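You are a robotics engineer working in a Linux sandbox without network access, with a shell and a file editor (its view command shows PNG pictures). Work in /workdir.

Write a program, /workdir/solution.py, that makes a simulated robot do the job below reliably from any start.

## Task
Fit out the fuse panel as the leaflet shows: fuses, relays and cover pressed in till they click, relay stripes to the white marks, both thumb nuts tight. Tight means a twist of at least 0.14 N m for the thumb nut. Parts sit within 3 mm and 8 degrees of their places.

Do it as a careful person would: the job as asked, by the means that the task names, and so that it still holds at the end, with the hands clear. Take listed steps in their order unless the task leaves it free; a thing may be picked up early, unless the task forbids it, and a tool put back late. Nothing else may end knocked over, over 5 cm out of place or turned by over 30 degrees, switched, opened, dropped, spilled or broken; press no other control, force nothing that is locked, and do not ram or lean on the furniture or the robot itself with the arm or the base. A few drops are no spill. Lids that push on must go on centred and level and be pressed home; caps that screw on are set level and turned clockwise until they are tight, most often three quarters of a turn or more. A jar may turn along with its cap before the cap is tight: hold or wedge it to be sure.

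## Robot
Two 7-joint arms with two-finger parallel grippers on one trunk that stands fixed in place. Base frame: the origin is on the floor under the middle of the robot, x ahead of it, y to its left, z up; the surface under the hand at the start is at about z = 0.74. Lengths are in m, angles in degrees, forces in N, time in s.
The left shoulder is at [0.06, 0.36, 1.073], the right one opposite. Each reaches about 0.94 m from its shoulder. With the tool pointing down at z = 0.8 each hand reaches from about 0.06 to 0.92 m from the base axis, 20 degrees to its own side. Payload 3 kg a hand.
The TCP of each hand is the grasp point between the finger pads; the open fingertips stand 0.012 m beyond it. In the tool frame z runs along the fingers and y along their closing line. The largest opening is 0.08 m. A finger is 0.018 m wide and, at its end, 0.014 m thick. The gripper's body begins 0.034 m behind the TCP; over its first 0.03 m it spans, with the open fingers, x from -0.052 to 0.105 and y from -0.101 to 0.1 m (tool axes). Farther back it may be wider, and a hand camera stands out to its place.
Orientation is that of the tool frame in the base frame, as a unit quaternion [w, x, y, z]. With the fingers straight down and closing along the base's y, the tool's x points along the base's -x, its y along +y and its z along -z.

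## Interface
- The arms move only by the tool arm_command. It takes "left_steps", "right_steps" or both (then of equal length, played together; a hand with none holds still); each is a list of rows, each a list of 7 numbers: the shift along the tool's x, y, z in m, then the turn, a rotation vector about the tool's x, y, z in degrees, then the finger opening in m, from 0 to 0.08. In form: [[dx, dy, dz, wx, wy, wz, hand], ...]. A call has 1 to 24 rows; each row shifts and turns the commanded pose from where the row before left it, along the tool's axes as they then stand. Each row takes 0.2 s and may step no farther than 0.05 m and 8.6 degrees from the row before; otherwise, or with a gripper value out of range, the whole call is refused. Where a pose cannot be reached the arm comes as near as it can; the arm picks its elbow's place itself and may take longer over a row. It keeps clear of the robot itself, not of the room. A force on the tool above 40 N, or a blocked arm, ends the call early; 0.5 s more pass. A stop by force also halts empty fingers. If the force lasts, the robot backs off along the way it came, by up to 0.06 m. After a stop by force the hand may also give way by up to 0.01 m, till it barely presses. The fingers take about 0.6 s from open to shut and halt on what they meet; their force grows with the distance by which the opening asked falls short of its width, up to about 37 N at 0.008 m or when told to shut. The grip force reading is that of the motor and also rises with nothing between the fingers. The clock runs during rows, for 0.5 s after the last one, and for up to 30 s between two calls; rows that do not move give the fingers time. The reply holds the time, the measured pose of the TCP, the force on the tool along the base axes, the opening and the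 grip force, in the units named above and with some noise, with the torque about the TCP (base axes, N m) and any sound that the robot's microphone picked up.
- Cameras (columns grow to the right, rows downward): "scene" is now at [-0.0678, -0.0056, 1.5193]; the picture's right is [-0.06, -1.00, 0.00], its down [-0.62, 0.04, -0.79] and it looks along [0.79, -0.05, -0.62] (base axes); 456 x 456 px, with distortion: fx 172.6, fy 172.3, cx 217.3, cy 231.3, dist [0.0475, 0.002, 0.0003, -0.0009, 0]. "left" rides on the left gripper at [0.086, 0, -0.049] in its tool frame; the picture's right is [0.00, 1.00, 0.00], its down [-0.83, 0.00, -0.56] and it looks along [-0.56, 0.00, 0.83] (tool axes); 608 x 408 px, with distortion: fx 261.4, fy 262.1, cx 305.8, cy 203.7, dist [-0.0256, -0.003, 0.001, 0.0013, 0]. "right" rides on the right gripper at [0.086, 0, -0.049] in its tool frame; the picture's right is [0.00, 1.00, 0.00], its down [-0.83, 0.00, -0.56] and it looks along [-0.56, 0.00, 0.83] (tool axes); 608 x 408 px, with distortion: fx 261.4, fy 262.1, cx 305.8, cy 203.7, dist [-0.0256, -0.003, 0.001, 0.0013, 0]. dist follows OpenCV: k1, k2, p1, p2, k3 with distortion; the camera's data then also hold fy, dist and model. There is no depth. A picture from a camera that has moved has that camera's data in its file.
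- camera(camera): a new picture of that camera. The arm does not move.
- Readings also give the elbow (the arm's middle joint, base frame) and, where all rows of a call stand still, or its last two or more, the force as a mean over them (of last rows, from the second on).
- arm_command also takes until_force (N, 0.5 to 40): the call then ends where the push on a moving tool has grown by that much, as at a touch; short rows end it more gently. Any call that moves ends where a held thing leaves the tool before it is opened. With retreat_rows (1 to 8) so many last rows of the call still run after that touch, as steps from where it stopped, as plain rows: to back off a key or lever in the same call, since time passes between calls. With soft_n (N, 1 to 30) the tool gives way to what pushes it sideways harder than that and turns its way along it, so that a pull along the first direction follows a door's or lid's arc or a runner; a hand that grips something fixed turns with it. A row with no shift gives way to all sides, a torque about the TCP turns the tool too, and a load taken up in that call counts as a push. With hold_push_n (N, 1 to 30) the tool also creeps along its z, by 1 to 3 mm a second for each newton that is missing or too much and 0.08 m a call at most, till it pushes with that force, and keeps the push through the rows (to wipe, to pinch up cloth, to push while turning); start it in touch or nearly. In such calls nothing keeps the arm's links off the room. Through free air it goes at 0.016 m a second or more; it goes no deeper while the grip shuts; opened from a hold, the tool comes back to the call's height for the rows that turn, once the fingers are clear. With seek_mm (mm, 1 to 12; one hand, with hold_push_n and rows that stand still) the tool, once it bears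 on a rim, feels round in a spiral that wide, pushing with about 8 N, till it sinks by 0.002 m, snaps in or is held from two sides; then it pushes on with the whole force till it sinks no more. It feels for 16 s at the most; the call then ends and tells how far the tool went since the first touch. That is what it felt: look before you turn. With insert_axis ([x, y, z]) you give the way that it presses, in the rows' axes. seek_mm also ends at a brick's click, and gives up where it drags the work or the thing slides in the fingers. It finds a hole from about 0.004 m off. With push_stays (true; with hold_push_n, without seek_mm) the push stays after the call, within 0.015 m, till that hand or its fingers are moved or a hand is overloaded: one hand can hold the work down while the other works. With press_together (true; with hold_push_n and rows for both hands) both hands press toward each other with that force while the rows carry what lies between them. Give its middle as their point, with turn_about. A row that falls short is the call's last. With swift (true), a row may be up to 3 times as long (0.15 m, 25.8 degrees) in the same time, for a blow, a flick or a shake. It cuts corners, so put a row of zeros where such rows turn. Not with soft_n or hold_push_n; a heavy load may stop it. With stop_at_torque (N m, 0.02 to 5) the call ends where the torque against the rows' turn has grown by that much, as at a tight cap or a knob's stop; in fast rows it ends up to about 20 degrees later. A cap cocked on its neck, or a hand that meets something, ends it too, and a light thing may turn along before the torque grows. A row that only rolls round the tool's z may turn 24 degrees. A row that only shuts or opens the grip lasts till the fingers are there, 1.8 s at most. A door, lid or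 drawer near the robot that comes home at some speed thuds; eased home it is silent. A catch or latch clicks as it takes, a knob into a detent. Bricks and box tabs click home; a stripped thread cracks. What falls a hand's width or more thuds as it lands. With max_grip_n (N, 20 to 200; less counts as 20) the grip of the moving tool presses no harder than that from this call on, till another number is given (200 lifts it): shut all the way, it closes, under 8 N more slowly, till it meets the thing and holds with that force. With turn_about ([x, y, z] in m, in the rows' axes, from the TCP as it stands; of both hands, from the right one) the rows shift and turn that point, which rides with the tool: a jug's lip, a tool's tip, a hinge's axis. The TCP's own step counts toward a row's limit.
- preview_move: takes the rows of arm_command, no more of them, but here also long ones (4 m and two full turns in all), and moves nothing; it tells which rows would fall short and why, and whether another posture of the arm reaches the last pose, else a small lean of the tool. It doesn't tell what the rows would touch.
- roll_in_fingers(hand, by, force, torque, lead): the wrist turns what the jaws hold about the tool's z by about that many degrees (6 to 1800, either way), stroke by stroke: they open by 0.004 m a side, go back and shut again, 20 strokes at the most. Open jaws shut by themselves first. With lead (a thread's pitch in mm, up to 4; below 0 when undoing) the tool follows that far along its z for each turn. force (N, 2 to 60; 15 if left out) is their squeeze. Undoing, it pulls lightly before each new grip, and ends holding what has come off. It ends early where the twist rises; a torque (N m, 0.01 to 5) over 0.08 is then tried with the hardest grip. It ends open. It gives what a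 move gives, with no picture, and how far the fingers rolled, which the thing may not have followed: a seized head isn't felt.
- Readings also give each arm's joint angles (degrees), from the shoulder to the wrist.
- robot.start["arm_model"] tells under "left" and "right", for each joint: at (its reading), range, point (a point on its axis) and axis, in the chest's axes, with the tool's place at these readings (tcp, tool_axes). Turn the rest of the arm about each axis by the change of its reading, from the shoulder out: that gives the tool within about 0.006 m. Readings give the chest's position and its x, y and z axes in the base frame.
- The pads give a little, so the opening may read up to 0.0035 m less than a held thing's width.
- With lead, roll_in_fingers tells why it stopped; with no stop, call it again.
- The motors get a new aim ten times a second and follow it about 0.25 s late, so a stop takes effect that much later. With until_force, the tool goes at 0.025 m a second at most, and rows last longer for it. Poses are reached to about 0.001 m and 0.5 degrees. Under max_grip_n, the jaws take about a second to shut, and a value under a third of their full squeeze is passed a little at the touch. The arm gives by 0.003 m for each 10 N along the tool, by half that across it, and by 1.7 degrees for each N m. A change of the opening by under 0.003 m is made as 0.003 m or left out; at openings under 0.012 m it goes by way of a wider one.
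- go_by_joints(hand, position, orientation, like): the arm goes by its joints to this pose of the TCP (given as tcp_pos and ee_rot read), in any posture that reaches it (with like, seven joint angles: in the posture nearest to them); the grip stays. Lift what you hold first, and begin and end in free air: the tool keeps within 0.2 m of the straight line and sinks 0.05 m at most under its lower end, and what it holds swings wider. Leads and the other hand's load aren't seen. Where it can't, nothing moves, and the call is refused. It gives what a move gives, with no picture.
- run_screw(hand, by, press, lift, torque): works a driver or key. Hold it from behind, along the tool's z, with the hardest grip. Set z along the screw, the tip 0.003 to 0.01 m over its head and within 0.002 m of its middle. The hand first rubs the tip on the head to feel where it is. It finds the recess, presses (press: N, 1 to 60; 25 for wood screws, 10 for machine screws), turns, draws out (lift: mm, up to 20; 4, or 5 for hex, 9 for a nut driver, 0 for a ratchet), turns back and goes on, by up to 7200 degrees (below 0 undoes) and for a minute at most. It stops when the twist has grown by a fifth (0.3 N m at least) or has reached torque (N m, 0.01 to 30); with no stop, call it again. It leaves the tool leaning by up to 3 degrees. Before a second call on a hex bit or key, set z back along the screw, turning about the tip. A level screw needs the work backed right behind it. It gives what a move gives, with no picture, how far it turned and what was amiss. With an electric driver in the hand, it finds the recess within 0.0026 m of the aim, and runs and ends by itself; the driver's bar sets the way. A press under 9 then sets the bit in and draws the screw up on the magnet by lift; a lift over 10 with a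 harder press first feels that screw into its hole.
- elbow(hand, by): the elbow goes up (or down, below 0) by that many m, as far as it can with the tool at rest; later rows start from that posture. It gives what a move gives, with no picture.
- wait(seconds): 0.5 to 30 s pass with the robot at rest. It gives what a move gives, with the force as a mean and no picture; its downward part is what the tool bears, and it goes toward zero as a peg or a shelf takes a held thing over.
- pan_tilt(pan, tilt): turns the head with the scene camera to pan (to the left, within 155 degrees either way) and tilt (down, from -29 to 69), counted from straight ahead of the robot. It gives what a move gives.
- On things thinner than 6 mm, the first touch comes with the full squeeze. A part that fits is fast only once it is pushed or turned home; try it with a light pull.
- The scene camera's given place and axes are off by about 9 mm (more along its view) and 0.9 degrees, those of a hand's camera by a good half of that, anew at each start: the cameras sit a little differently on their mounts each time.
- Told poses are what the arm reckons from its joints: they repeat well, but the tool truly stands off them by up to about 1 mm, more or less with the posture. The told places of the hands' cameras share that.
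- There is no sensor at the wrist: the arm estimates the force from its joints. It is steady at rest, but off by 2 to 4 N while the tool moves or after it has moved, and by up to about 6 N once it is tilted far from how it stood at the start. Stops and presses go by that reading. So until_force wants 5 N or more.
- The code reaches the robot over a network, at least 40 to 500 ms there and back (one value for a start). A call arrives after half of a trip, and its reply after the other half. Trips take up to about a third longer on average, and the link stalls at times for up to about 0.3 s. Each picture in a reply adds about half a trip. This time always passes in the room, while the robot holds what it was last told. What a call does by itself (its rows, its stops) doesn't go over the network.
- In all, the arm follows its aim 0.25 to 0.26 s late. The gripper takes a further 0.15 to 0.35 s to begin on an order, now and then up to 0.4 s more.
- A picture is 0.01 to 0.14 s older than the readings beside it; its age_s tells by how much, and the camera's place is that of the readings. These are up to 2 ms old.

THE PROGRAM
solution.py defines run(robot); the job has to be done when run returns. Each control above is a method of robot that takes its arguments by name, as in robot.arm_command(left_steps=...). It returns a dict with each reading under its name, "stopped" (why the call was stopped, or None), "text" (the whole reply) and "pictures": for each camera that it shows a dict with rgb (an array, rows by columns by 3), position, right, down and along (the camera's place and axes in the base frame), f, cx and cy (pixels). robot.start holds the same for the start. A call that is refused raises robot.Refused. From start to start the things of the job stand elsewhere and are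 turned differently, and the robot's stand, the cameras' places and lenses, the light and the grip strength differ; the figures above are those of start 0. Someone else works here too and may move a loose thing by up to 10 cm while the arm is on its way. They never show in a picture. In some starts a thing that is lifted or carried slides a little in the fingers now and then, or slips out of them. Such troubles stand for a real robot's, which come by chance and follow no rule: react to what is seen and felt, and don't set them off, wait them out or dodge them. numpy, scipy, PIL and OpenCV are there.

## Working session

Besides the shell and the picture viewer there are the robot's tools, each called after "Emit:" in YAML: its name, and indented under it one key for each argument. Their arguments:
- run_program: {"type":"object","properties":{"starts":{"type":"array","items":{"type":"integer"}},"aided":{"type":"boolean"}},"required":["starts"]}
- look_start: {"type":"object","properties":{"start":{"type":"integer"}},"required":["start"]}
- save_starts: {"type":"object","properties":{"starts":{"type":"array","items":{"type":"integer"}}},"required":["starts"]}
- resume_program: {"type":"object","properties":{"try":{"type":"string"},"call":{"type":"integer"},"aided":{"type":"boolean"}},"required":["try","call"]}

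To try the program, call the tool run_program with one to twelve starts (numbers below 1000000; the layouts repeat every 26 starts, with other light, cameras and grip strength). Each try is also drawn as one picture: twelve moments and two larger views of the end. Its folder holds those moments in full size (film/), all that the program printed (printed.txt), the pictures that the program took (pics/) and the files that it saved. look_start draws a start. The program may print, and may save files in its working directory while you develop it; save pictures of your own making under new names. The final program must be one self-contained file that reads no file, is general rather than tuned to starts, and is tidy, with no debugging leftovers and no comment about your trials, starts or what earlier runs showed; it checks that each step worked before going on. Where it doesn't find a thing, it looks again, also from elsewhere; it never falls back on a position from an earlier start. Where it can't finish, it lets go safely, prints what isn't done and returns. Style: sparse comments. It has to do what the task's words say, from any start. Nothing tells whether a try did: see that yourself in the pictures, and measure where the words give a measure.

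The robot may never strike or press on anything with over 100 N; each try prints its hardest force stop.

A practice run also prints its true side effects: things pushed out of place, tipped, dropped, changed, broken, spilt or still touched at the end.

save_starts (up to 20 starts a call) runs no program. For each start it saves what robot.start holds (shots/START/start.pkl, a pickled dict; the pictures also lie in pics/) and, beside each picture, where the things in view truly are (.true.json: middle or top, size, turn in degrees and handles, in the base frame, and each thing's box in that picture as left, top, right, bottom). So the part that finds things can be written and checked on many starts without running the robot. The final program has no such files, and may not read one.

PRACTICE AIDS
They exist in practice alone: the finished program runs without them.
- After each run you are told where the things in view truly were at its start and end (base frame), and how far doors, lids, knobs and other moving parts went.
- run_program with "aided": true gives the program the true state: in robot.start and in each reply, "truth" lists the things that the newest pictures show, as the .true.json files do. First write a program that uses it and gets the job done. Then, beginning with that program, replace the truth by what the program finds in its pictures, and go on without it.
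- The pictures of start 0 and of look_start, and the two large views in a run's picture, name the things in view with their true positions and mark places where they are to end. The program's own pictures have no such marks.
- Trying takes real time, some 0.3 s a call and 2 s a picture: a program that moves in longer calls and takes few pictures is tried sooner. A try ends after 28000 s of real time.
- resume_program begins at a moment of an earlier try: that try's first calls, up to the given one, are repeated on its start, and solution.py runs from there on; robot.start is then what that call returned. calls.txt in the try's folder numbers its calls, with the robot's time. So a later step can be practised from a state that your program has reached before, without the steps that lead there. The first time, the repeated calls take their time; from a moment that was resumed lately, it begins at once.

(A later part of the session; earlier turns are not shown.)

```bash
cd /workdir; cat src/a_head.py src/b_arm.py src/c_shapes.py
```

```text
"""Fit out the fuse panel: four relays, eight fuses, the main link with its thumb nuts, the cover.

The hand cameras are calibrated on the panel's lettering, and known shapes are matched to their
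pictures to find every part. A relay or fuse is picked up as it lies and passed to the other hand,
which takes it by the head and presses it in.
"""
import collections
import contextlib
import copy
import functools
import itertools

import cv2
import numpy as np
from scipy.optimize import least_squares
from scipy.spatial.transform import Rotation

MM = 0.001
X, Y, Z = np.eye(3)


class Setback(Exception):
    """A step did not work out."""


class Missing(Exception):
    """A part is nowhere to be seen."""


# ---------------------------------------------------------------- poses (4 x 4, also in stacks)

def frame(axes=np.eye(3), origin=(0, 0, 0)):
    axes, origin = np.asarray(axes, float), np.asarray(origin, float)
    pose = np.zeros(np.broadcast_shapes(axes.shape[:-2], origin.shape[:-1]) + (4, 4))
    pose[..., :3, :3], pose[..., :3, 3], pose[..., 3, 3] = axes, origin, 1
    return pose


def shift(offset):
    return frame(origin=offset)


def spin(vector):
    vector = np.asarray(vector, float)
    return frame(Rotation.from_rotvec(vector.reshape(-1, 3)).as_matrix().reshape(vector.shape + (3,)))


def turn(axis, degrees):
    return spin(np.radians(degrees)[..., None] * axis)


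def inverse(pose):
    axes = np.swapaxes(pose[..., :3, :3], -1, -2)
    return frame(axes, -(axes @ pose[..., :3, 3:])[..., 0])


def carry(pose, points):
    points = np.asarray(points, float)
    moved = points @ np.swapaxes(pose[..., :3, :3], -1, -2)
    return moved + (pose[..., :3, 3] if points.ndim == 1 else pose[..., None, :3, 3])


def spot(pose):
    return pose[..., :3, 3]


def rotation_vector(pose):
    return Rotation.from_matrix(pose[..., :3, :3]).as_rotvec()


def heading(vector):
    return np.degrees(np.arctan2(vector[..., 1], vector[..., 0]))


def length(vector):
    return np.linalg.norm(vector, axis=-1)


def unit(vector):
    return vector / np.maximum(length(vector), 1e-9)[..., None]


def degrees_from(cosine):
    return np.degrees(np.arccos(np.clip(cosine, -1, 1)))


def apart(a, b):
    """Distance and angle between two poses."""
    cosine = ((a[..., :3, :3] * b[..., :3, :3]).sum((-1, -2)) - 1) / 2
    return length(spot(a) - spot(b)), degrees_from(cosine)


def downward(yaw=0.0, pitch=0.0):
    """Tool pointing down, its camera facing along yaw; pitch lowers the camera's side."""
    return turn(Z, yaw) @ turn(Y, 180 - np.asarray(pitch))


def grid(*ranges):
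    return np.stack(np.meshgrid(*ranges, indexing='ij'), -1).reshape(-1, len(ranges)).astype(float)


def span(half, step):
    return np.arange(-(half // step), half // step + 1) * step


# ---------------------------------------------------------------- arms

SOUNDS = {'snap': 'click', 'click': 'click', 'pop': 'pop'}


class Chain:
    """Joint model of one arm."""

    EASY = np.radians([10, 30, 0, 110, 0, 50, -45])
    STRAIN = np.array([0.3, 0, 1.0, 0, 0.25, 0, 0.02])

    def __init__(self, start, side):
        model = start['arm_model'][side]
        chest = frame(np.transpose(start['chest axes']), start['chest position'])
        self.zero = np.radians(model['at'])
        self.low, self.high = np.radians(np.array(model['range']) + [8, -8]).T
        self.low[3] = np.radians(40)
        self.axes = unit(np.array(model['axis'])) @ chest[:3, :3].T
        self.points = carry(chest, model['point'])
        self.tool = chest @ spin(rotation_vector(frame(np.transpose(model['tool_axes']))))
        self.tool[:3, 3] = carry(chest, model['tcp'])
        self.skew = np.cross(np.eye(3), self.axes[:, None])
        self.sign, self.refused = np.sign(self.points[1, 1]), []

    def forward(self, q):
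        rotation, origin = np.eye(3), np.zeros((len(q), 3))
        axes, points = np.empty((2, len(q), 7, 3))
        angle = (q - self.zero)[..., None, None]
        steps = np.eye(3) + np.sin(angle) * self.skew + (1 - np.cos(angle)) * (self.skew @ self.skew)
        for i, point in enumerate(self.points):
            axes[:, i], points[:, i] = rotation @ self.axes[i], rotation @ point + origin
            rotation = rotation @ steps[:, i]
            origin = points[:, i] - rotation @ point
        return frame(rotation, origin) @ self.tool, axes, points

    def descend(self, goals, q, rounds=40):
        for i in range(rounds):
            tool, axes, points = self.forward(q)
            miss = np.hstack([3 * (spot(goals) - spot(tool)), rotation_vector(goals @ inverse(tool))])
            slope = np.concatenate([3 * np.cross(axes, spot(tool)[:, None] - points), axes], -1)
            ease = self.STRAIN * (self.EASY - q)
            ease += 3 * (np.maximum(self.low + 0.45 - q, 0) - np.maximum(q - self.high + 0.45, 0))
            ease *= 0.3 * (i < rounds - 8)
            normal = np.swapaxes(slope, 1, 2) @ slope + 0.002 * np.eye(6)
            rest = miss[..., None] - np.swapaxes(slope, 1, 2) @ ease[..., None]
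            step = ease + (slope @ np.linalg.solve(normal, rest))[..., 0]
            q = np.clip(q + step / np.maximum(1, np.abs(step).max(1, keepdims=True) / 0.4), self.low, self.high)
        distance, angle = apart(goals, self.forward(q)[0])
        cramp = np.maximum(0.45 - np.minimum(q - self.low, self.high - q), 0)
        strain = (self.STRAIN * (q - self.EASY) ** 2 + 3 * cramp ** 2).sum(1)
        return q, np.where((distance < MM) & (angle < 0.5), strain, np.inf)

    def solve(self, goals):
        """The easiest posture for each goal and its strain, infinite where out of reach."""
        goals = goals.reshape(-1, 4, 4)
        seeds = np.tile(self.EASY, (len(goals), 2, 1))
        seeds[..., 6] = np.radians([-130, 40])
        q, strain = self.descend(np.repeat(goals, 2, 0), seeds.reshape(-1, 7))
        best = 2 * np.arange(len(goals)) + strain.reshape(-1, 2).argmin(1)
        across = np.maximum(-self.sign * spot(goals)[:, 1] - 0.3 * spot(goals)[:, 0], 0)
        strain = np.where(across < 0.1, strain[best] + (across / 0.06) ** 2, np.inf)
        for pose in self.refused:
            distance, angle = apart(goals, pose)
            strain[(distance < 0.03) & (angle < 35)] = np.inf
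        return q[best], strain


class Arm:
    def __init__(self, robot, side, state, sounds):
        self.robot, self.side, self.state, self.sounds = robot, side, state, sounds
        self.sign = 1 if side == 'left' else -1
        self.chain = Chain(robot.start, side)
        self.camera = Camera(robot.start['pictures'][side], self.pose)
        self.opening = min(self.width, 0.08)
        self.load = None

    @property
    def pose(self):
        w, x, y, z = self.state[self.side + '_ee_rot']
        return frame(Rotation.from_quat([x, y, z, w]).as_matrix(), self.state[self.side + '_tcp_pos'])

    @property
    def height(self):
        return self.state[self.side + '_tcp_pos'][2]

    @property
    def joints(self):
        return np.radians(self.state[self.side + '_joint angles'])

    @property
    def width(self):
        return self.state[self.side + '_grip_width']

    def free_roll(self, joints):
        """How many degrees the wrist can roll back and on, about the tool's z, from that posture."""
        tool, axes, _ = self.chain.forward(joints[None])
        room = np.degrees([joints[6] - self.chain.low[6], self.chain.high[6] - joints[6]]) - 15
        return room if axes[0, 6] @ tool[0, :3, 2] > 0 else room[::-1]

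    def note(self, reply):
        """Take in the readings and sounds; why the call stopped early, if it did."""
        self.state.update(reply)
        heard = reply['text'].partition('heard')[2]
        self.sounds.update(sound for word, sound in SOUNDS.items() if word in heard)
        return reply['stopped']

    def play(self, steps, **options):
        """Run steps in the tool's axes (m, degrees); returns why they stopped early, if they did."""
        rows = [[*map(float, step), float(self.opening)] for step in steps]
        for i in range(0, len(rows), 24):
            try:
                reply = self.robot.arm_command(**{self.side + '_steps': rows[i:i + 24]}, **options)
            except self.robot.Refused as refusal:
                raise Setback('the move was refused') from refusal
            if stopped := self.note(reply):
                return stopped

    def move(self, goal, step=0.03, rest=0, **options):
        """Straight to the goal; returns why it stopped early, if it did."""
        way = inverse(self.pose) @ goal
        twist = rotation_vector(way)
        count = int(max(1, np.ceil(length(spot(way)) / step), np.ceil(np.degrees(length(twist)) / 8)))
        steps = [[*spin(twist * i / count)[:3, :3].T @ spot(way) / count, *np.degrees(twist) / count]
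                 for i in range(count)]
        return self.play(steps + [np.zeros(6)] * rest, **options)

    def rise(self, height, **options):
        return self.move(shift(height * Z) @ self.pose, **options)

    def roll(self, degrees, step, **options):
        count = int(np.ceil(abs(degrees) / step))
        return self.play([[0, 0, 0, 0, 0, degrees / count]] * count, **options)

    def settle(self, goal, **options):
        """Down to the goal in two moves; the second makes up for what the first has missed."""
        halfway = shift(max(self.height - spot(goal)[2], 0) / 2 * Z) @ goal
        return self.move(halfway, step=0.012, **options) or self.move(goal, step=0.006, **options)

    def swing(self, goal, posture):
        x, y, z, w = Rotation.from_matrix(goal[:3, :3]).as_quat().tolist()
        try:
            return not self.note(self.robot.go_by_joints(
                hand=self.side, position=spot(goal).tolist(), orientation=[w, x, y, z],
                like=np.degrees(posture).tolist()))
        except self.robot.Refused:
            return False

    def grip(self, opening, **options):
        self.opening = min(opening, 0.08)
        self.play([np.zeros(6)], **options)

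    def holds(self):
        return self.load is not None and abs(self.width + MM - self.load.width) < 4 * MM

    def look(self):
        self.play([np.zeros(6)])
        return View(self.robot.camera(camera=self.side)['pictures'][self.side], self.camera, self.width)

# ---------------------------------------------------------------- shapes

class Boxes:
    """A set of oriented boxes."""

    def __init__(self, poses=(), halves=()):
        self.poses, self.halves = np.reshape(poses, (-1, 4, 4)), np.reshape(halves, (-1, 1, 3))
        self.back = inverse(self.poses)

    def __add__(self, other):
        return Boxes(np.vstack([self.poses, other.poses]), np.vstack([self.halves, other.halves]))

    def at(self, pose):
        return Boxes(pose @ self.poses, self.halves)

    def near(self, point, radius):
        keep = self.distances(point)[:, 0] < radius
        return Boxes(self.poses[keep], self.halves[keep])

    @staticmethod
    def outside(points, half):
        x, y, z = np.moveaxis(np.abs(points) - half, -1, 0)
        beyond = np.sqrt(np.maximum(x, 0) ** 2 + np.maximum(y, 0) ** 2 + np.maximum(z, 0) ** 2)
        return beyond + np.minimum(np.maximum(np.maximum(x, y), z), 0)

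    def distances(self, points):
        return self.outside(carry(self.back, np.reshape(points, (-1, 3))), self.halves)

    def gaps(self, poses, cloud, limit=0.05):
        """For each pose of a cloud of points, its least distance to the boxes, up to the limit."""
        gaps, middle = np.full(len(poses), limit), cloud.mean(0)
        nearby = self.distances(carry(poses, middle)) < length(cloud - middle).max() + limit
        for back, half, near in zip(self.back, self.halves, nearby):
            gaps[near] = np.minimum(gaps[near], self.outside(carry(back @ poses[near], cloud), half).min(1))
        return gaps

    def clearance(self, points):
        return self.distances(points).min(0, initial=1.0).reshape(np.shape(points)[:-1])

    def hide(self, points, eyes):
        """For each box, which of the points it hides from the eyes."""
        origin = carry(self.back, points)
        ray = carry(self.back, np.reshape(eyes, (-1, 3))) - origin + 1e-12
        first, second = (-self.halves - origin) / ray, (self.halves - origin) / ray
        enter, leave = np.minimum(first, second).max(-1), np.maximum(first, second).min(-1)
        return (enter < leave) & (leave > 0) & (enter < 1)

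    def corners(self):
        return carry(self.poses, grid(*[[-1, 1]] * 3) * self.halves)

    def skin(self, pitch):
        """Points along the boxes' edges and over their far faces."""
        clouds = []
        for pose, half in zip(self.poses, self.halves[:, 0]):
            points = grid(*[np.linspace(-1, 1, int(np.ceil(2 * h / pitch)) + 1) for h in half])
            clouds.append(carry(pose, points[((np.abs(points) == 1).sum(1) > 1) | (points[:, 2] == 1)] * half))
        return np.vstack(clouds)


class Piece:
    """A box or upright cylinder, in mm, with rounded edges and the paint that it shows."""

    def __init__(self, xs, ys, zs, paint=None, radius=0.0, sides=4):
        low, high = np.sort([xs, ys, zs]).T * MM
        self.centre, self.half = (low + high) / 2, (high - low) / 2
        self.paint, self.radius, self.sides = paint, radius * MM, sides

    def edges(self, pitch):
        """Rows of point, normal of one face, normal of the other face, length stood for."""
        half = self.half - self.radius
        angle = (np.arange(self.sides) + 0.5) * 2 * np.pi / self.sides
        ring = np.c_[np.cos(angle), np.sin(angle), 0 * angle] * half / np.cos(np.pi / self.sides)
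        normals = unit(np.cross(np.roll(ring, -1, 0) - ring, Z))
        rows = []
        for i, corner in enumerate(ring):
            lines = [(corner - half * Z, corner + half * Z, normals[i], normals[i - 1])]
            lines += [(corner + half * up, ring[(i + 1) % self.sides] + half * up, normals[i], up) for up in (Z, -Z)]
            for a, b, one, other in lines:
                count = int(np.ceil(length(b - a) / pitch)) if length(b - a) > 1.2 * MM else 0
                rows += [[*self.centre + a + (b - a) * (k + 0.5) / count, *one, *other, length(b - a) / count]
                         for k in range(count)]
        return np.array(rows)

    def faces(self):
        """Rows of point, normal, area stood for."""
        rows = []
        for axis, side in itertools.product(range(3), (1, -1)):
            normal, across = side * np.eye(3)[axis], np.delete(np.eye(3) * self.half, axis, 0)
            area = 4 * length(across).prod()
            if self.paint and length(across).min() > MM:
                spots = grid(*[[-0.6, 0, 0.6] if length(a) > 6 * MM else [-0.4, 0.4] for a in across]) @ across
                spots *= 1 if self.sides == 4 or axis == 2 else 0.4
                rows += [[*self.centre + normal * self.half + p, *normal, area / len(spots)] for p in spots]
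        return np.reshape(rows, (-1, 7))


class Shape:
    """Pieces that make a thing; the first is its body."""

    def __init__(self, *pieces, pitch=4.0):
        self.pieces = pieces
        self.boxes = boxes_of(pieces)
        edges = [p.edges(pitch * MM) for p in pieces]
        self.owner = np.repeat(np.arange(len(pieces)), [len(e) for e in edges])
        self.points, self.one, self.other, size = np.split(np.vstack(edges), [3, 6, 9], 1)
        self.size, self.radius = size[:, 0], np.array([p.radius for p in pieces])[self.owner]
        self.corners = self.boxes.corners().reshape(-1, 3)
        faces = [p.faces() for p in pieces]
        self.face_owner = np.repeat(np.arange(len(pieces)), [len(f) for f in faces])
        self.face_points, self.face_normals, self.areas = np.split(np.vstack(faces), [3, 6], 1)
        self.paints = np.array([p.paint or '' for p in pieces])

    def surface(self, poses, eye):
        """Visible face samples of all poses: pose index, sample index, point, area as seen."""
        eyes = carry(inverse(poses), eye)
        facing = (unit(eyes[:, None] - self.face_points) * self.face_normals).sum(-1)
        k, f = np.nonzero(facing > 0.15)
        shown = ~self.boxes.hide(self.face_points[f] + 0.02 * MM * self.face_normals[f], eyes[k]).any(0)
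        k, f = k[shown], f[shown]
        return k, f, carry(poses, self.face_points)[k, f], self.areas[f, 0] * facing[k, f]

    def outline(self, poses, eye):
        """Visible contour samples of all poses: pose index, sample index, point, outward normal."""
        eyes = carry(inverse(poses), eye)
        rays = eyes[:, None] - self.points
        k, e = np.nonzero((rays * self.one).sum(-1) * (rays * self.other).sum(-1) < 0)
        normal = unit(np.cross(np.cross(self.one[e], self.other[e]), rays[k, e]))
        normal *= np.sign((normal * (self.one + self.other)[e]).sum(-1, keepdims=True))
        point = self.points[e] + self.radius[e, None] * normal
        hidden = self.boxes.hide(point + 0.3 * MM * (normal + unit(rays[k, e])), eyes[k])
        hidden[self.owner[e], np.arange(len(e))] = False
        k, e, point, normal = (a[~hidden.any(0)] for a in (k, e, point, normal))
        axes = poses[k, :3, :3]
        return k, e, (axes @ point[..., None])[..., 0] + spot(poses)[k], (axes @ normal[..., None])[..., 0]


def about(centre, size):
    return centre - size / 2, centre + size / 2


def pads(opening):
    """The finger pads, by their outer, lower and far edges; the inner ones are grooved."""
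    inner = opening / MM / 2
    shape = Shape(*[Piece((-8.75, 8.75), (s * inner, s * (inner + 9.3)), (-5.4, 9.6), 'black') for s in (1, -1)],
                  pitch=1.5)
    x, y, z = np.abs(shape.points.T) / MM - [[0], [inner], [0]]
    shape.size *= (x > 8.7) & ((y > 2) & (y < 8) | (y > 9.2) & (z < 7))
    return shape


def boxes_of(pieces):
    return Boxes([shift(p.centre) for p in pieces], [p.half for p in pieces])


def finger_boxes(opening, layers=((9, 0, 14, -5.5, 10), (9.5, 8, 19, -12, -5.5), (10, 12, 25, -19, -12),
                                  (11, 3, 27, -34, -19))):
    return boxes_of([Piece((-x, x), side * (opening / MM / 2 + np.array([a, b])), (top, bottom))
                     for side in (1, -1) for x, a, b, top, bottom in layers])


def cable(width, course):
    """Boxes along a course of x, y and height, in mm."""
    starts, ends = np.array(course[:-1]) * MM, np.array(course[1:]) * MM
    poses = shift((starts + ends) / 2 * [1, 1, 0]) @ turn(Z, heading(ends - starts))
    return Boxes(poses, np.c_[length(ends - starts) / 2, np.full(len(ends), width * MM / 2), (starts + ends)[:, 2] / 2])


def finger_tips(opening):
    return finger_boxes(opening, [(9, 0, 14, 11.9, 12)])


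HAND = boxes_of([Piece((-32, 32), (-101, 101), (-105, -34)), Piece((-52, -32), (-12, 12), (-66, -34)),
                 Piece((32, 105), (-25, 25), (-80, -34))])
WRIST = boxes_of([Piece((-55, 55), (-55, 55), (-280, -105))])

# The panel's frame: on the table under the middle of the fuse block, x away from the robot.
PLATE_TOP = 18
FUSE_SLOTS = [(0, 77 - 22 * i) for i in range(8)]
RELAY_SOCKETS = [(77.2, 77.7 - 50 * i) for i in range(4)]
STUDS = [(8.8, -142.2), (60.8, -142.2)]
PANEL = Shape(
    Piece((-46, 109.5), (-169.5, 109), (0, PLATE_TOP)), Piece((-8, 78), (-156.5, -128), (18, 29), 'red'),
    Piece((-19, 19), (-92, 92), (18, 32)),
    *[Piece(about(x, 30), about(y, 30), (18, 30)) for x, y in RELAY_SOCKETS],
    *[Piece(about(x, 6), about(y, 6), (29, 40)) for x, y in STUDS],
    *[Piece(about(x, 21), ys, (0, 5)) for x in (-22, 84) for ys in ((109, 126), (-187, -169))],
    Piece((139, 168), (93, 132), (0, 16)))
PANEL_MARKS = [PANEL.pieces[1], Piece((-24, 19), (-92, 92), (18, 32), 'black'),
               Piece((57, 92), (-87, 93), (18, 30), 'black')]
LOOM = (cable(11, [(153.5, 93, 10), (154, 0, 9), (152, -45, 8), (143, -90, 8)])
        + cable(7, [(145, -90, 8), (135, -123, 10), (124, -139, 12), (110, -143, 12)])
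        + cable(6, [(139, -85, 8), (128, -103, 11), (110, -111, 12)])
        + cable(34, [(110, 15, 11), (132, 13, 11)]) + cable(22, [(132, 11, 8), (148, -6, 8)]))
# Lettering on the plate: centre of its ink, half height and half width of a window around it.
LABELS = np.array(
    [(-34.8, y, 8, 11) for y in (76.75, 54.85, 32.55, 10.75, -10.95, -33.45, -55.2, -77.45)]
    + [(52.75, 77.9, 7, 20), (52.45, 27.8, 7, 20), (52.45, -22.45, 7, 17), (52.45, -73.0, 7, 20),
       (-24.6, -141.75, 6, 23.5)]) * MM
LABEL_SPOTS = np.c_[LABELS[:, :2], np.full(len(LABELS), PLATE_TOP * MM)]


# Parts have their origin in the body's middle and z pointing the way they go in.
def fuse_shape(colour):
    shape = Shape(Piece((-4, 4), (-14, 14), (-11, 11), colour, 1.4),
                  Piece((-4.5, 4.5), (-14.5, 14.5), (-11, -8), colour, 0.9),
                  *[Piece((-0.5, 0.5), about(y, 8), (11, 22.8)) for y in (8.4, -8.4)])
    shape.size *= np.choose(shape.owner, [1, 0.5 * (shape.points[:, 2] < -9.2 * MM), 2, 2])
    shape.areas[shape.face_owner == 1] *= 0.3
    return shape


def relay_shape(colour):
    blades = [Piece(about(x, 1), about(y, 6.3), (12, 24), 'blade') for x, y in ((6.7, 0), (-6.7, 6.4), (-6.7, -6.4))]
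    return Shape(Piece((-13, 13), (-13, 13), (-12.1, 12.1), colour, 1.2), *blades,
                 Piece((6.5, 11), (-11, 11), (-12.45, -12.4), 'white'))


def hole(x, diameter, z, paint=None):
    return Piece(about(x, diameter), about(0, diameter), about(z, 0.1), paint, sides=8)


NUT = Shape(Piece((-10.2, 10.2), (-10.2, 10.2), (-4.5, 4.5), 'brass', 0.6, 20),
            Piece((-7, 7), (-7, 7), (4.5, 8.5), 'brass', sides=12),
            hole(0, 6.6, -4.55, 'black'), hole(0, 6.6, 8.55, 'black'))
NUT.areas *= np.choose(NUT.face_owner, [1, 0.8, 2, 2])[:, None]
LINK = Shape(Piece((-38, 38), (-10, 10), (-1.4, 1.4), 'copper'), hole(26, 7.5, -1.45), hole(-26, 7.5, -1.45))
COVER = Shape(Piece((-96.5, 96.5), (-22.5, 22.5), (-20, 20), 'glass'), pitch=8)
FUSE_RACK = Shape(Piece((-56, 56), (-82, 82), (0, 4), 'wood'),
                  *[Piece(about(x, 39), (-79, 79), (4, 18)) for x in (32, -32)], pitch=12)
RELAY_RACK = Shape(Piece((-56, 56), (-55, 55), (0, 4), 'wood'),
                   *[Piece(about(x, 31), about(y, 30), (4, 17)) for x, y in grid([-32, 32], [-30, 30])], pitch=10)
LINK_REST = Shape(Piece((-50, 50), (-16, 16), (0, 4), 'wood'), Piece((-47, 47), (-7, 7), (4, 14)), pitch=8)

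SLOPE = turn(Y, 31)
LEAFLET = boxes_of([Piece((-2, 30), (-211, 211), (0, 315))]).at(SLOPE) + boxes_of(
    [Piece((x, 198), (-211, 211), (0, z)) for x, z in ((0, 8), (60, 100), (120, 200))])
```

```bash
cd /workdir; cat src/d_view.py
```

```text
# ---------------------------------------------------------------- pictures

def placement(picture):
    axes = frame(np.transpose([picture['right'], picture['down'], picture['along']]))
    return shift(picture['position']) @ spin(rotation_vector(axes))


def ramp(value, start, end):
    return np.clip((value - start) / (end - start), 0, 1)


class Camera:
    def __init__(self, picture, tool):
        self.told = inverse(tool) @ placement(picture)
        self.mount = self.told
        self.tint = np.ones(3, np.float32)

    def balance(self, views):
        whites = np.array([view.white() for view in views if view.camera is self]).reshape(-1, 3)
        if len(whites):
            self.tint = np.median(whites / whites.mean(1, keepdims=True), 0).astype(np.float32)


class View:
    """One picture of a hand camera, with the place it was taken from."""

    def __init__(self, picture, camera, opening):
        self.camera, self.opening = camera, opening
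        self.tool = placement(picture) @ inverse(camera.told)
        self.rgb = picture['rgb'].astype(np.float32) / 255
        self.focal = np.array([picture['f'], picture.get('fy', picture['f'])])
        self.centre = np.array([picture['cx'], picture['cy']])
        self.dist = picture.get('dist', np.zeros(5))
        self.fingers = finger_boxes(opening).at(self.tool)
        self.maps = {}

    @property
    def pose(self):
        return self.tool @ self.camera.mount

    def project(self, points, pose=None):
        local = carry(inverse(self.pose if pose is None else pose), points)
        depth = np.maximum(local[..., 2], 1e-4)
        x, y = local[..., 0] / depth, local[..., 1] / depth
        k1, k2, p1, p2, k3 = self.dist
        r2 = np.minimum(x * x + y * y, 3)
        gain = 1 + r2 * (k1 + r2 * (k2 + r2 * k3)) + 2 * (p1 * y + p2 * x)
        return np.stack([x * gain + p2 * r2, y * gain + p1 * r2], -1) * self.focal + self.centre

    def sample(self, image, points):
        pixels = self.project(points).astype(np.float32)
        count = pixels.size // 2
        padded = np.zeros((count // 512 + 1, 512, 2), np.float32)
        padded.ravel()[:2 * count] = pixels.ravel()
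        values = cv2.remap(image, padded, None, cv2.INTER_LINEAR, borderMode=cv2.BORDER_REPLICATE)
        return values.reshape(-1, *image.shape[2:])[:count].reshape(pixels.shape[:-1] + image.shape[2:])

    def frames(self, points, margin=3):
        pixels = self.project(points)
        return ((pixels > margin) & (pixels < np.array(self.rgb.shape[1::-1]) - 1 - margin)).all(-1)

    def sees(self, points, screens=Boxes()):
        flat = np.reshape(points, (-1, 3))
        clear, screens = self.frames(flat), screens + self.fingers
        for batch in np.array_split(np.flatnonzero(clear), 1 + len(flat) // 8000):
            clear[batch] = ~screens.hide(flat[batch], spot(self.pose)).any(0)
        return clear.reshape(np.shape(points)[:-1])

    def grain(self, point):
        """Size of a pixel at that point."""
        return length(point - spot(self.pose)) / self.focal[0]

    def white(self):
        """Colour of the bright, grey part of the picture, which is the table."""
        pixels = self.rgb[::4, ::4].reshape(-1, 3)
        level = pixels.min(1)
        low, high = np.percentile(level, [55, 85])
        return np.median(pixels[(level >= low) & (level <= high)], 0)

    def hsv(self):
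        balanced = cv2.GaussianBlur(self.rgb, (0, 0), 0.7) / self.camera.tint
        return cv2.cvtColor(balanced / (self.white() / self.camera.tint).mean(), cv2.COLOR_RGB2HSV)

    def paint_map(self, name):
        if name not in self.maps:
            hue, saturation, value = cv2.split(self.hsv())
            middle, spread, saturations, values = PAINTS[name]
            match = ramp(np.abs((hue - middle + 180) % 360 - 180), spread + 8, spread)
            for channel, (a, b, c, d) in ((saturation, saturations), (value, values)):
                match = match * ramp(channel, a, b) * ramp(channel, d, c)
            if name == 'brass':  # wood has the same hue, but is paler at any brightness
                match *= ramp(saturation + 0.36 * value, 0.85, 0.97)
            self.maps[name] = np.maximum(np.uint8(255 * match), self.paint_map(ALSO[name]) if name in ALSO else 0)
        return self.maps[name]

    def paint(self, name, points):
        """How well the picture fits that paint at the points, from 0 to 1."""
        return self.sample(self.paint_map(name), points) / 255


# Hue and its spread; then saturation and brightness, each as: none, full, full, none.
PAINTS = {
    'black': (0, 180, (-1, 0, 2, 3), (-1, 0, 0.22, 0.42)),
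    'glossy black': (0, 180, (-1, 0, 0.3, 0.5), (-1, 0, 0.38, 0.55)),
    'white': (0, 180, (-1, 0, 0.15, 0.35), (0.3, 0.55, 3, 4)),
    'glass': (198, 12, (0.04, 0.08, 0.22, 0.32), (0.3, 0.5, 3, 4)),
    'red': (358, 6, (0.22, 0.45, 2, 3), (0.12, 0.25, 3, 4)),
    'orange': (23, 5, (0.35, 0.6, 2, 3), (0.35, 0.7, 3, 4)),
    'shaded orange': (13, 7, (0.5, 0.7, 2, 3), (0.03, 0.08, 0.7, 0.9)),
    'yellow': (51, 5, (0.25, 0.5, 2, 3), (0.2, 0.45, 3, 4)),
    'shaded yellow': (43, 5, (0.55, 0.75, 2, 3), (0.04, 0.12, 0.7, 0.9)),
    'green': (135, 15, (0.12, 0.3, 2, 3), (0.08, 0.18, 3, 4)),
    'blue': (221, 10, (0.3, 0.55, 2, 3), (0.06, 0.16, 3, 4)),
    'brown': (19, 5, (0.2, 0.42, 2, 3), (0.03, 0.08, 0.65, 0.9)),
    'copper': (22, 6, (0.3, 0.55, 2, 3), (0.15, 0.3, 3, 4)),
    'brass': (40, 6, (0.45, 0.68, 2, 3), (0.08, 0.2, 3, 4)),
    'glint': (52, 10, (0.15, 0.28, 0.6, 0.75), (0.95, 1.1, 3, 4)),
    'blade': (36, 7, (0.25, 0.5, 2, 3), (0.08, 0.25, 3, 4)),
    'wood': (33, 9, (0.15, 0.3, 2, 3), (0.1, 0.25, 3, 4)),
}
ALSO = {'shaded orange': 'orange', 'shaded yellow': 'yellow', 'glossy black': 'black', 'brass': 'glint',
        'blade': 'glint'}


class Overhead:
    """Maps of paints on level planes over the table, agreed between several views."""

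    def __init__(self, views, table, screens=Boxes(), cell=0.003, centre=(0.65, 0.0), half=(0.38, 0.63)):
        self.views, self.table, self.screens, self.cell = views, table, screens, cell
        self.xs, self.ys = centre[0] + span(half[0], cell), centre[1] + span(half[1], cell)
        self.weights, self.gaps = functools.cache(self.weights), functools.cache(self.gaps)

    def points(self, height):
        return grid(self.xs, self.ys, [self.table + height]).reshape(len(self.xs), -1, 3)

    def weights(self, height):
        points = self.points(height)
        return [np.float32(np.maximum(unit(spot(view.pose) - points)[..., 2] - 0.45, 0))
                * cv2.erode(np.uint8(view.sees(points, self.screens)), np.ones((5, 5))) for view in self.views]

    def gaps(self, height, boxes):
        return np.float32([boxes.clearance(row) for row in self.points(height)])

    def heat(self, paint, height):
        points, weights = self.points(height), self.weights(round(height, 2))
        total = np.zeros(points.shape[:2], np.float32)
        for view, weight in zip(self.views, weights):
            total[weight > 0] += weight[weight > 0] * view.paint(paint, points[weight > 0])
        return total / (sum(weights) + 0.03)

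    def locate(self, pieces, height, yaws, taken=Boxes(), rim=0.012):
        """Level pose at which the pieces best cover their paints, clear of the given boxes; how well."""
        allowed = self.gaps(max(height, 2 * MM), taken) > 0
        heats = [allowed * self.heat(piece.paint, height + piece.centre[2] + piece.half[2]) for piece in pieces]
        steps = span(max(length(np.abs(p.centre[:2]) + p.half[:2]) for p in pieces) + 2 * rim, self.cell)
        best = -np.inf, None
        for yaw in yaws:
            local, response = carry(turn(Z, -yaw), grid(steps, steps, [0])), 0
            for piece, heat in zip(pieces, heats):
                excess = (np.abs(local - piece.centre) - piece.half)[:, :2].max(1).reshape(len(steps), -1)
                inside, around = excess < 0, (excess > 0) & (excess < rim)
                kernel = inside / inside.sum() - around / around.sum()
                response += cv2.filter2D(heat, -1, kernel, borderType=cv2.BORDER_CONSTANT) / len(pieces)
            i, j = np.unravel_index(response.argmax(), response.shape)
            if response[i, j] > best[0]:
                best = response[i, j], shift([self.xs[i], self.ys[j], self.table + height]) @ turn(Z, yaw)
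        return best[::-1]

    def blobs(self, paint, height, taken):
        """Places clear of the boxes where a patch of the paint stands out, the clearest first."""
        heat = self.heat(paint, height) * (self.gaps(height, taken) > (height > 0.02) * 0.006)
        inner, outer = (cv2.GaussianBlur(heat, (0, 0), size / self.cell) for size in (0.006, 0.02))
        response = inner - outer
        peaks = (response == cv2.dilate(response, np.ones((7, 7)))) & (response > 0.1)
        return self.points(height)[peaks][np.argsort(-response[peaks])]


def find_edges(view, shape, poses, reach, screens):
    """Along each contour normal: the offset to the likeliest edge and how strong that is."""
    k, e, points, normals = shape.outline(poses, spot(view.pose))
    shown = view.sees(points + 0.8 * MM * normals, screens)
    k, e, points, normals = k[shown], e[shown], points[shown], normals[shown]
    step = max(0.5 * view.grain(spot(poses[0])), reach / 12)
    offsets = span(max(reach, 2 * step) + 2 * step, step)
    line = points[:, None] + offsets[:, None] * normals[:, None]
    colours = view.sample(view.rgb, line)
    level = 0.15 + 0.5 * (colours[:, 2:] + colours[:, :-2]).max(-1) / 2
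    strength = length(colours[:, 2:] - colours[:, :-2]) / level
    for paint in set(shape.paints) - {''}:
        own = shape.paints[shape.owner[e]] == paint
        match = np.pad(view.paint(paint, line[own]), ((0, 0), (3, 3)), 'edge')
        strength[own] *= 0.25 + 0.75 * ramp(match[:, :-8] - match[:, 8:], 0, 0.5)
    inner = strength[:, 1:-1]
    crest = (inner >= strength[:, :-2]) & (inner >= strength[:, 2:])
    best = (inner * crest * np.exp(-0.5 * (offsets[2:-2] / max(reach, 2 * step)) ** 2)).argmax(1)
    left, top, right = (strength[np.arange(len(best)), best + i] for i in range(3))
    fraction = np.clip(0.5 * (right - left) / np.maximum(2 * top - left - right, 1e-6), -0.5, 0.5)
    top = top * crest.any(1)
    return k, e, points, normals, offsets[best + 2] + fraction * step, top / (top + 0.15)


def align(views, shape, poses, slack, reaches, screens=Boxes(), axes=np.eye(4), floor=None):
    """Draw the poses' contours onto the pictures' edges. Slack: m and degrees, along the given axes."""
    basis = np.kron(np.eye(2), axes[:3, :3])
    prior = basis @ np.diag(np.r_[slack[:3], np.radians(slack[3:])] ** -2.0) @ basis.T
    first = poses = np.reshape(poses, (-1, 4, 4))
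    for reach in reaches:
        drift = np.hstack([spot(poses) - spot(first), rotation_vector(poses @ inverse(first))])
        matrix, pull = np.tile(prior, (len(poses), 1, 1)), -drift @ prior
        for view in views:
            k, e, points, normals, offset, strength = find_edges(view, shape, poses, reach, screens)
            grain = np.hypot(view.grain(spot(poses[0])), 0.4 * MM)
            weight = strength ** 2 * shape.size[e] / (4 * MM) / grain ** 2
            weight /= 1 + (offset / (0.35 * reach + 0.3 * grain)) ** 2
            slope = np.hstack([normals, np.cross(points - spot(poses)[k], normals)])
            share = (k == np.arange(len(poses))[:, None]) * weight
            matrix += (share @ (slope[:, :, None] * slope[:, None]).reshape(-1, 36)).reshape(-1, 6, 6)
            pull += share @ (slope * offset[:, None])
        if floor is not None:
            corners = carry(poses, shape.corners)
            lowest = corners[np.arange(len(poses)), corners[..., 2].argmin(1)]
            slope = np.hstack([np.tile(Z, (len(poses), 1)), np.cross(lowest - spot(poses), Z)])
            gap = floor - lowest[:, 2]
            weight = np.where(gap > 0, 0.5 * MM, 1.5 * MM - 0.5 * gap)[:, None] ** -2.0
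            matrix += weight[..., None] * slope[:, :, None] * slope[:, None]
            pull += weight * slope * gap[:, None]
        step = np.linalg.solve(matrix, pull[..., None])[..., 0]
        poses = frame((spin(step[:, 3:]) @ poses)[:, :3, :3], spot(poses) + step[:, :3])
    return poses


def rate(views, shape, poses, screens=Boxes()):
    """Evidence for each pose from edges and paints; near 1 for a perfect match, below 0 for none."""
    count, (edges, fill) = len(poses), np.zeros((2, len(poses)))
    body = shape.pieces[0].half
    girth, area = 8 * length(body) / 3 ** 0.5 * 1.3, 2 * (body * np.roll(body, 1)).sum()
    for view in views:
        grain = np.hypot(view.grain(spot(poses[0])), 0.6 * MM)
        k, e, points, normals, offset, strength = find_edges(view, shape, poses, 1.5 * grain, screens)
        spill = view.paint(shape.paints[0].removeprefix('glossy '), points + 3 * grain * normals)
        support = strength / (1 + (offset / grain) ** 2) - 0.3 - 0.5 * spill * (shape.owner[e] == 0)
        edges += np.bincount(k, shape.size[e] * support, count) / girth
        k, f, points, areas = shape.surface(poses, spot(view.pose))
        areas = areas * view.sees(points, screens) / area * np.where(shape.face_owner[f] == 0, 1, 2)
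        for paint in set(shape.paints) - {''}:
            own = shape.paints[shape.face_owner[f]] == paint
            fill += np.bincount(k[own], areas[own] * (view.paint(paint, points[own]) - 0.5), count)
    return (edges + fill) / len(views)


# ---------------------------------------------------------------- the panel's lettering

def ink_map(view, panel, xs, ys):
    points = carry(panel, grid(xs, ys, [PLATE_TOP * MM]))
    return view.sample(view.rgb, points).min(-1).reshape(len(xs), len(ys)), points.reshape(len(xs), -1, 3)


def match_lettering(view, panel, cell=0.001):
    """Where the labels seem to lie in this view, when the panel is only roughly known."""
    xs, ys = np.arange(-0.1, 0.12, cell), np.arange(-0.215, 0.145, cell)
    ink, points = ink_map(view, panel, xs, ys)
    ink = cv2.morphologyEx(ink, cv2.MORPH_TOPHAT, np.ones((7, 7))) * view.sees(points)
    ink = cv2.GaussianBlur(np.minimum(ink, 0.35), (0, 0), 1.5).astype(np.float32)
    margin, best = 32, (-np.inf, None)
    for yaw, scale in itertools.product(span(9, 1.5), (0.97, 1.0, 1.03)):
        centres = carry(turn(Z, yaw), LABEL_SPOTS * [scale, scale, 1])
        template = np.zeros((len(xs) - 2 * margin, len(ys) - 2 * margin), np.float32)
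        for centre, half in zip(centres, LABELS[:, 2:]):
            gap = np.maximum(np.abs(xs[margin:-margin, None] - centre[0]) - half[0],
                             np.abs(ys[margin:-margin] - centre[1]) - half[1])
            template += (gap < -0.003) * 2.0 - (gap < 0.001)
        response = cv2.matchTemplate(ink, template, cv2.TM_CCORR)
        peak = np.unravel_index(response.argmax(), response.shape)
        if response[peak] > best[0]:
            best = response[peak], centres + np.r_[np.subtract(peak, margin) * cell, 0]
    return best[1]


def read_labels(view, panel, centres, screens):
    """Indices of the labels in plain sight and the pixels of their centres."""
    found = []
    for i, (centre, half) in enumerate(zip(centres, LABELS[:, 2:])):
        inked = carry(panel, centre + grid([-1, 1], [-1, 0, 1], [1]) * [*half - 0.0015, 0.5 * MM])
        if not view.sees(inked, screens).all() or unit(spot(view.pose) - inked[0])[2] < 0.45:
            continue
        for _ in range(4):
            xs, ys = centre[0] + span(half[0], 0.3 * MM), centre[1] + span(half[1], 0.3 * MM)
            grey = ink_map(view, panel, xs, ys)[0]
            dark, light = np.percentile(grey, [20, 95])
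            ink = np.clip((grey - dark) / (light - dark + 1e-6) - 0.2, 0, 0.7) + 1e-9
            centre = np.array([ink.sum(1) @ xs / ink.sum(), ink.sum(0) @ ys / ink.sum(), centre[2]])
        if light - dark > 0.15 and ink[[0, -1]].mean(1).max() < 0.03 and ink[:, [0, -1]].mean(0).max() < 0.08:
            found.append((i, *view.project(carry(panel, centre))))
    found = np.reshape(found, (-1, 3))
    return found[:, 0].astype(int), found[:, 1:]


def adjust(views, readings, panel, mount_slack):
    """Fit the cameras' mounts and the panel's pose to the labels read in the views."""
    cameras = list(dict.fromkeys(view.camera for view in views))
    slack = np.r_[0.03, 0.03, 0.01, 0.1, np.tile([mount_slack] * 3 + [0.015] * 3, len(cameras)),
                  np.full(3 * len(views), 0.5 * MM)]

    def unpack(scaled):
        place, mounts, sways = np.split(scaled * slack, [4, 4 + 6 * len(cameras)])
        return (panel @ shift(place[:3]) @ spin(place[3] * Z),
                [c.mount @ shift(m[:3]) @ spin(m[3:]) for c, m in zip(cameras, mounts.reshape(-1, 6))],
                shift(sways.reshape(-1, 3)))

    def misses(scaled):
        pose, mounts, sways = unpack(scaled)
        spots = carry(pose, LABEL_SPOTS)
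        errors = np.concatenate([
            view.project(spots[index], sway @ view.tool @ mounts[cameras.index(view.camera)]) - pixels
            for view, (index, pixels), sway in zip(views, readings, sways)]).ravel() / 0.2
        return np.r_[errors / (1 + (errors / 2) ** 2) ** 0.25, scaled]

    result = least_squares(misses, np.zeros(len(slack)), method='lm', max_nfev=12 * len(slack))
    pose, mounts, _ = unpack(result.x)
    for camera, mount in zip(cameras, mounts):
        camera.mount = mount
    return pose, 0.2 * np.median(np.abs(result.fun[:-len(slack)]))


def panel_offset(view, panel, screens):
    """How far the panel seems to stand off its place, which shows the arm's own error at this pose."""
    index, pixels = read_labels(view, panel, LABEL_SPOTS, screens)
    spots = carry(panel, LABEL_SPOTS[index])

    def misses(scaled):
        return np.r_[(view.project(spots + scaled * MM) - pixels).ravel() / 0.4, scaled / [1, 1, 0.7]]

    return least_squares(misses, np.zeros(3), loss='soft_l1').x * MM


def pad_offset(views):
    """How far the finger pads seem to stand off their place in these views of one camera and opening."""
    still = copy.copy(views[0])
    still.rgb, still.maps = np.median([view.rgb for view in views], 0), {}
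    still.tool, still.fingers = np.eye(4), Boxes()
    shape = pads(np.mean([view.opening for view in views]))
    return spot(align([still], shape, np.eye(4), [0.01] * 3 + [0.001] * 3, np.array([3, 2, 1.5, 1, 1]) * MM)[0])


def calibrate(views, panel):
    """Set the cameras' mounts by the panel's lettering and the finger pads; the panel's exact pose."""
    near = [view for view in views
            if view.sees(carry(panel, LABEL_SPOTS)).sum() >= 6 and view.grain(spot(panel)) < 1.45 * MM]
    readings = [read_labels(view, panel, match_lettering(view, panel), Boxes()) for view in near]
    if sum(len(index) for index, _ in readings) < 20:
        raise Setback("the panel's lettering could not be read")
    panel, _ = adjust(near, readings, panel, 0.008)
    for mount_slack in (0.008, 1e-4):
        readings = [read_labels(view, panel, LABEL_SPOTS, PANEL.boxes.at(panel)) for view in near]
        panel, miss = adjust(near, readings, panel, mount_slack)
        for camera in {view.camera for view in near if mount_slack > MM}:
            camera.mount = shift(-pad_offset([view for view in views if view.camera is camera])) @ camera.mount
    if miss > 0.15 or len({view.camera for view, (index, _) in zip(near, readings) if len(index) >= 10}) < 2:
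        for view in views:
            view.camera.mount = view.camera.told
        raise Setback('the cameras could not be calibrated')
    return panel
```

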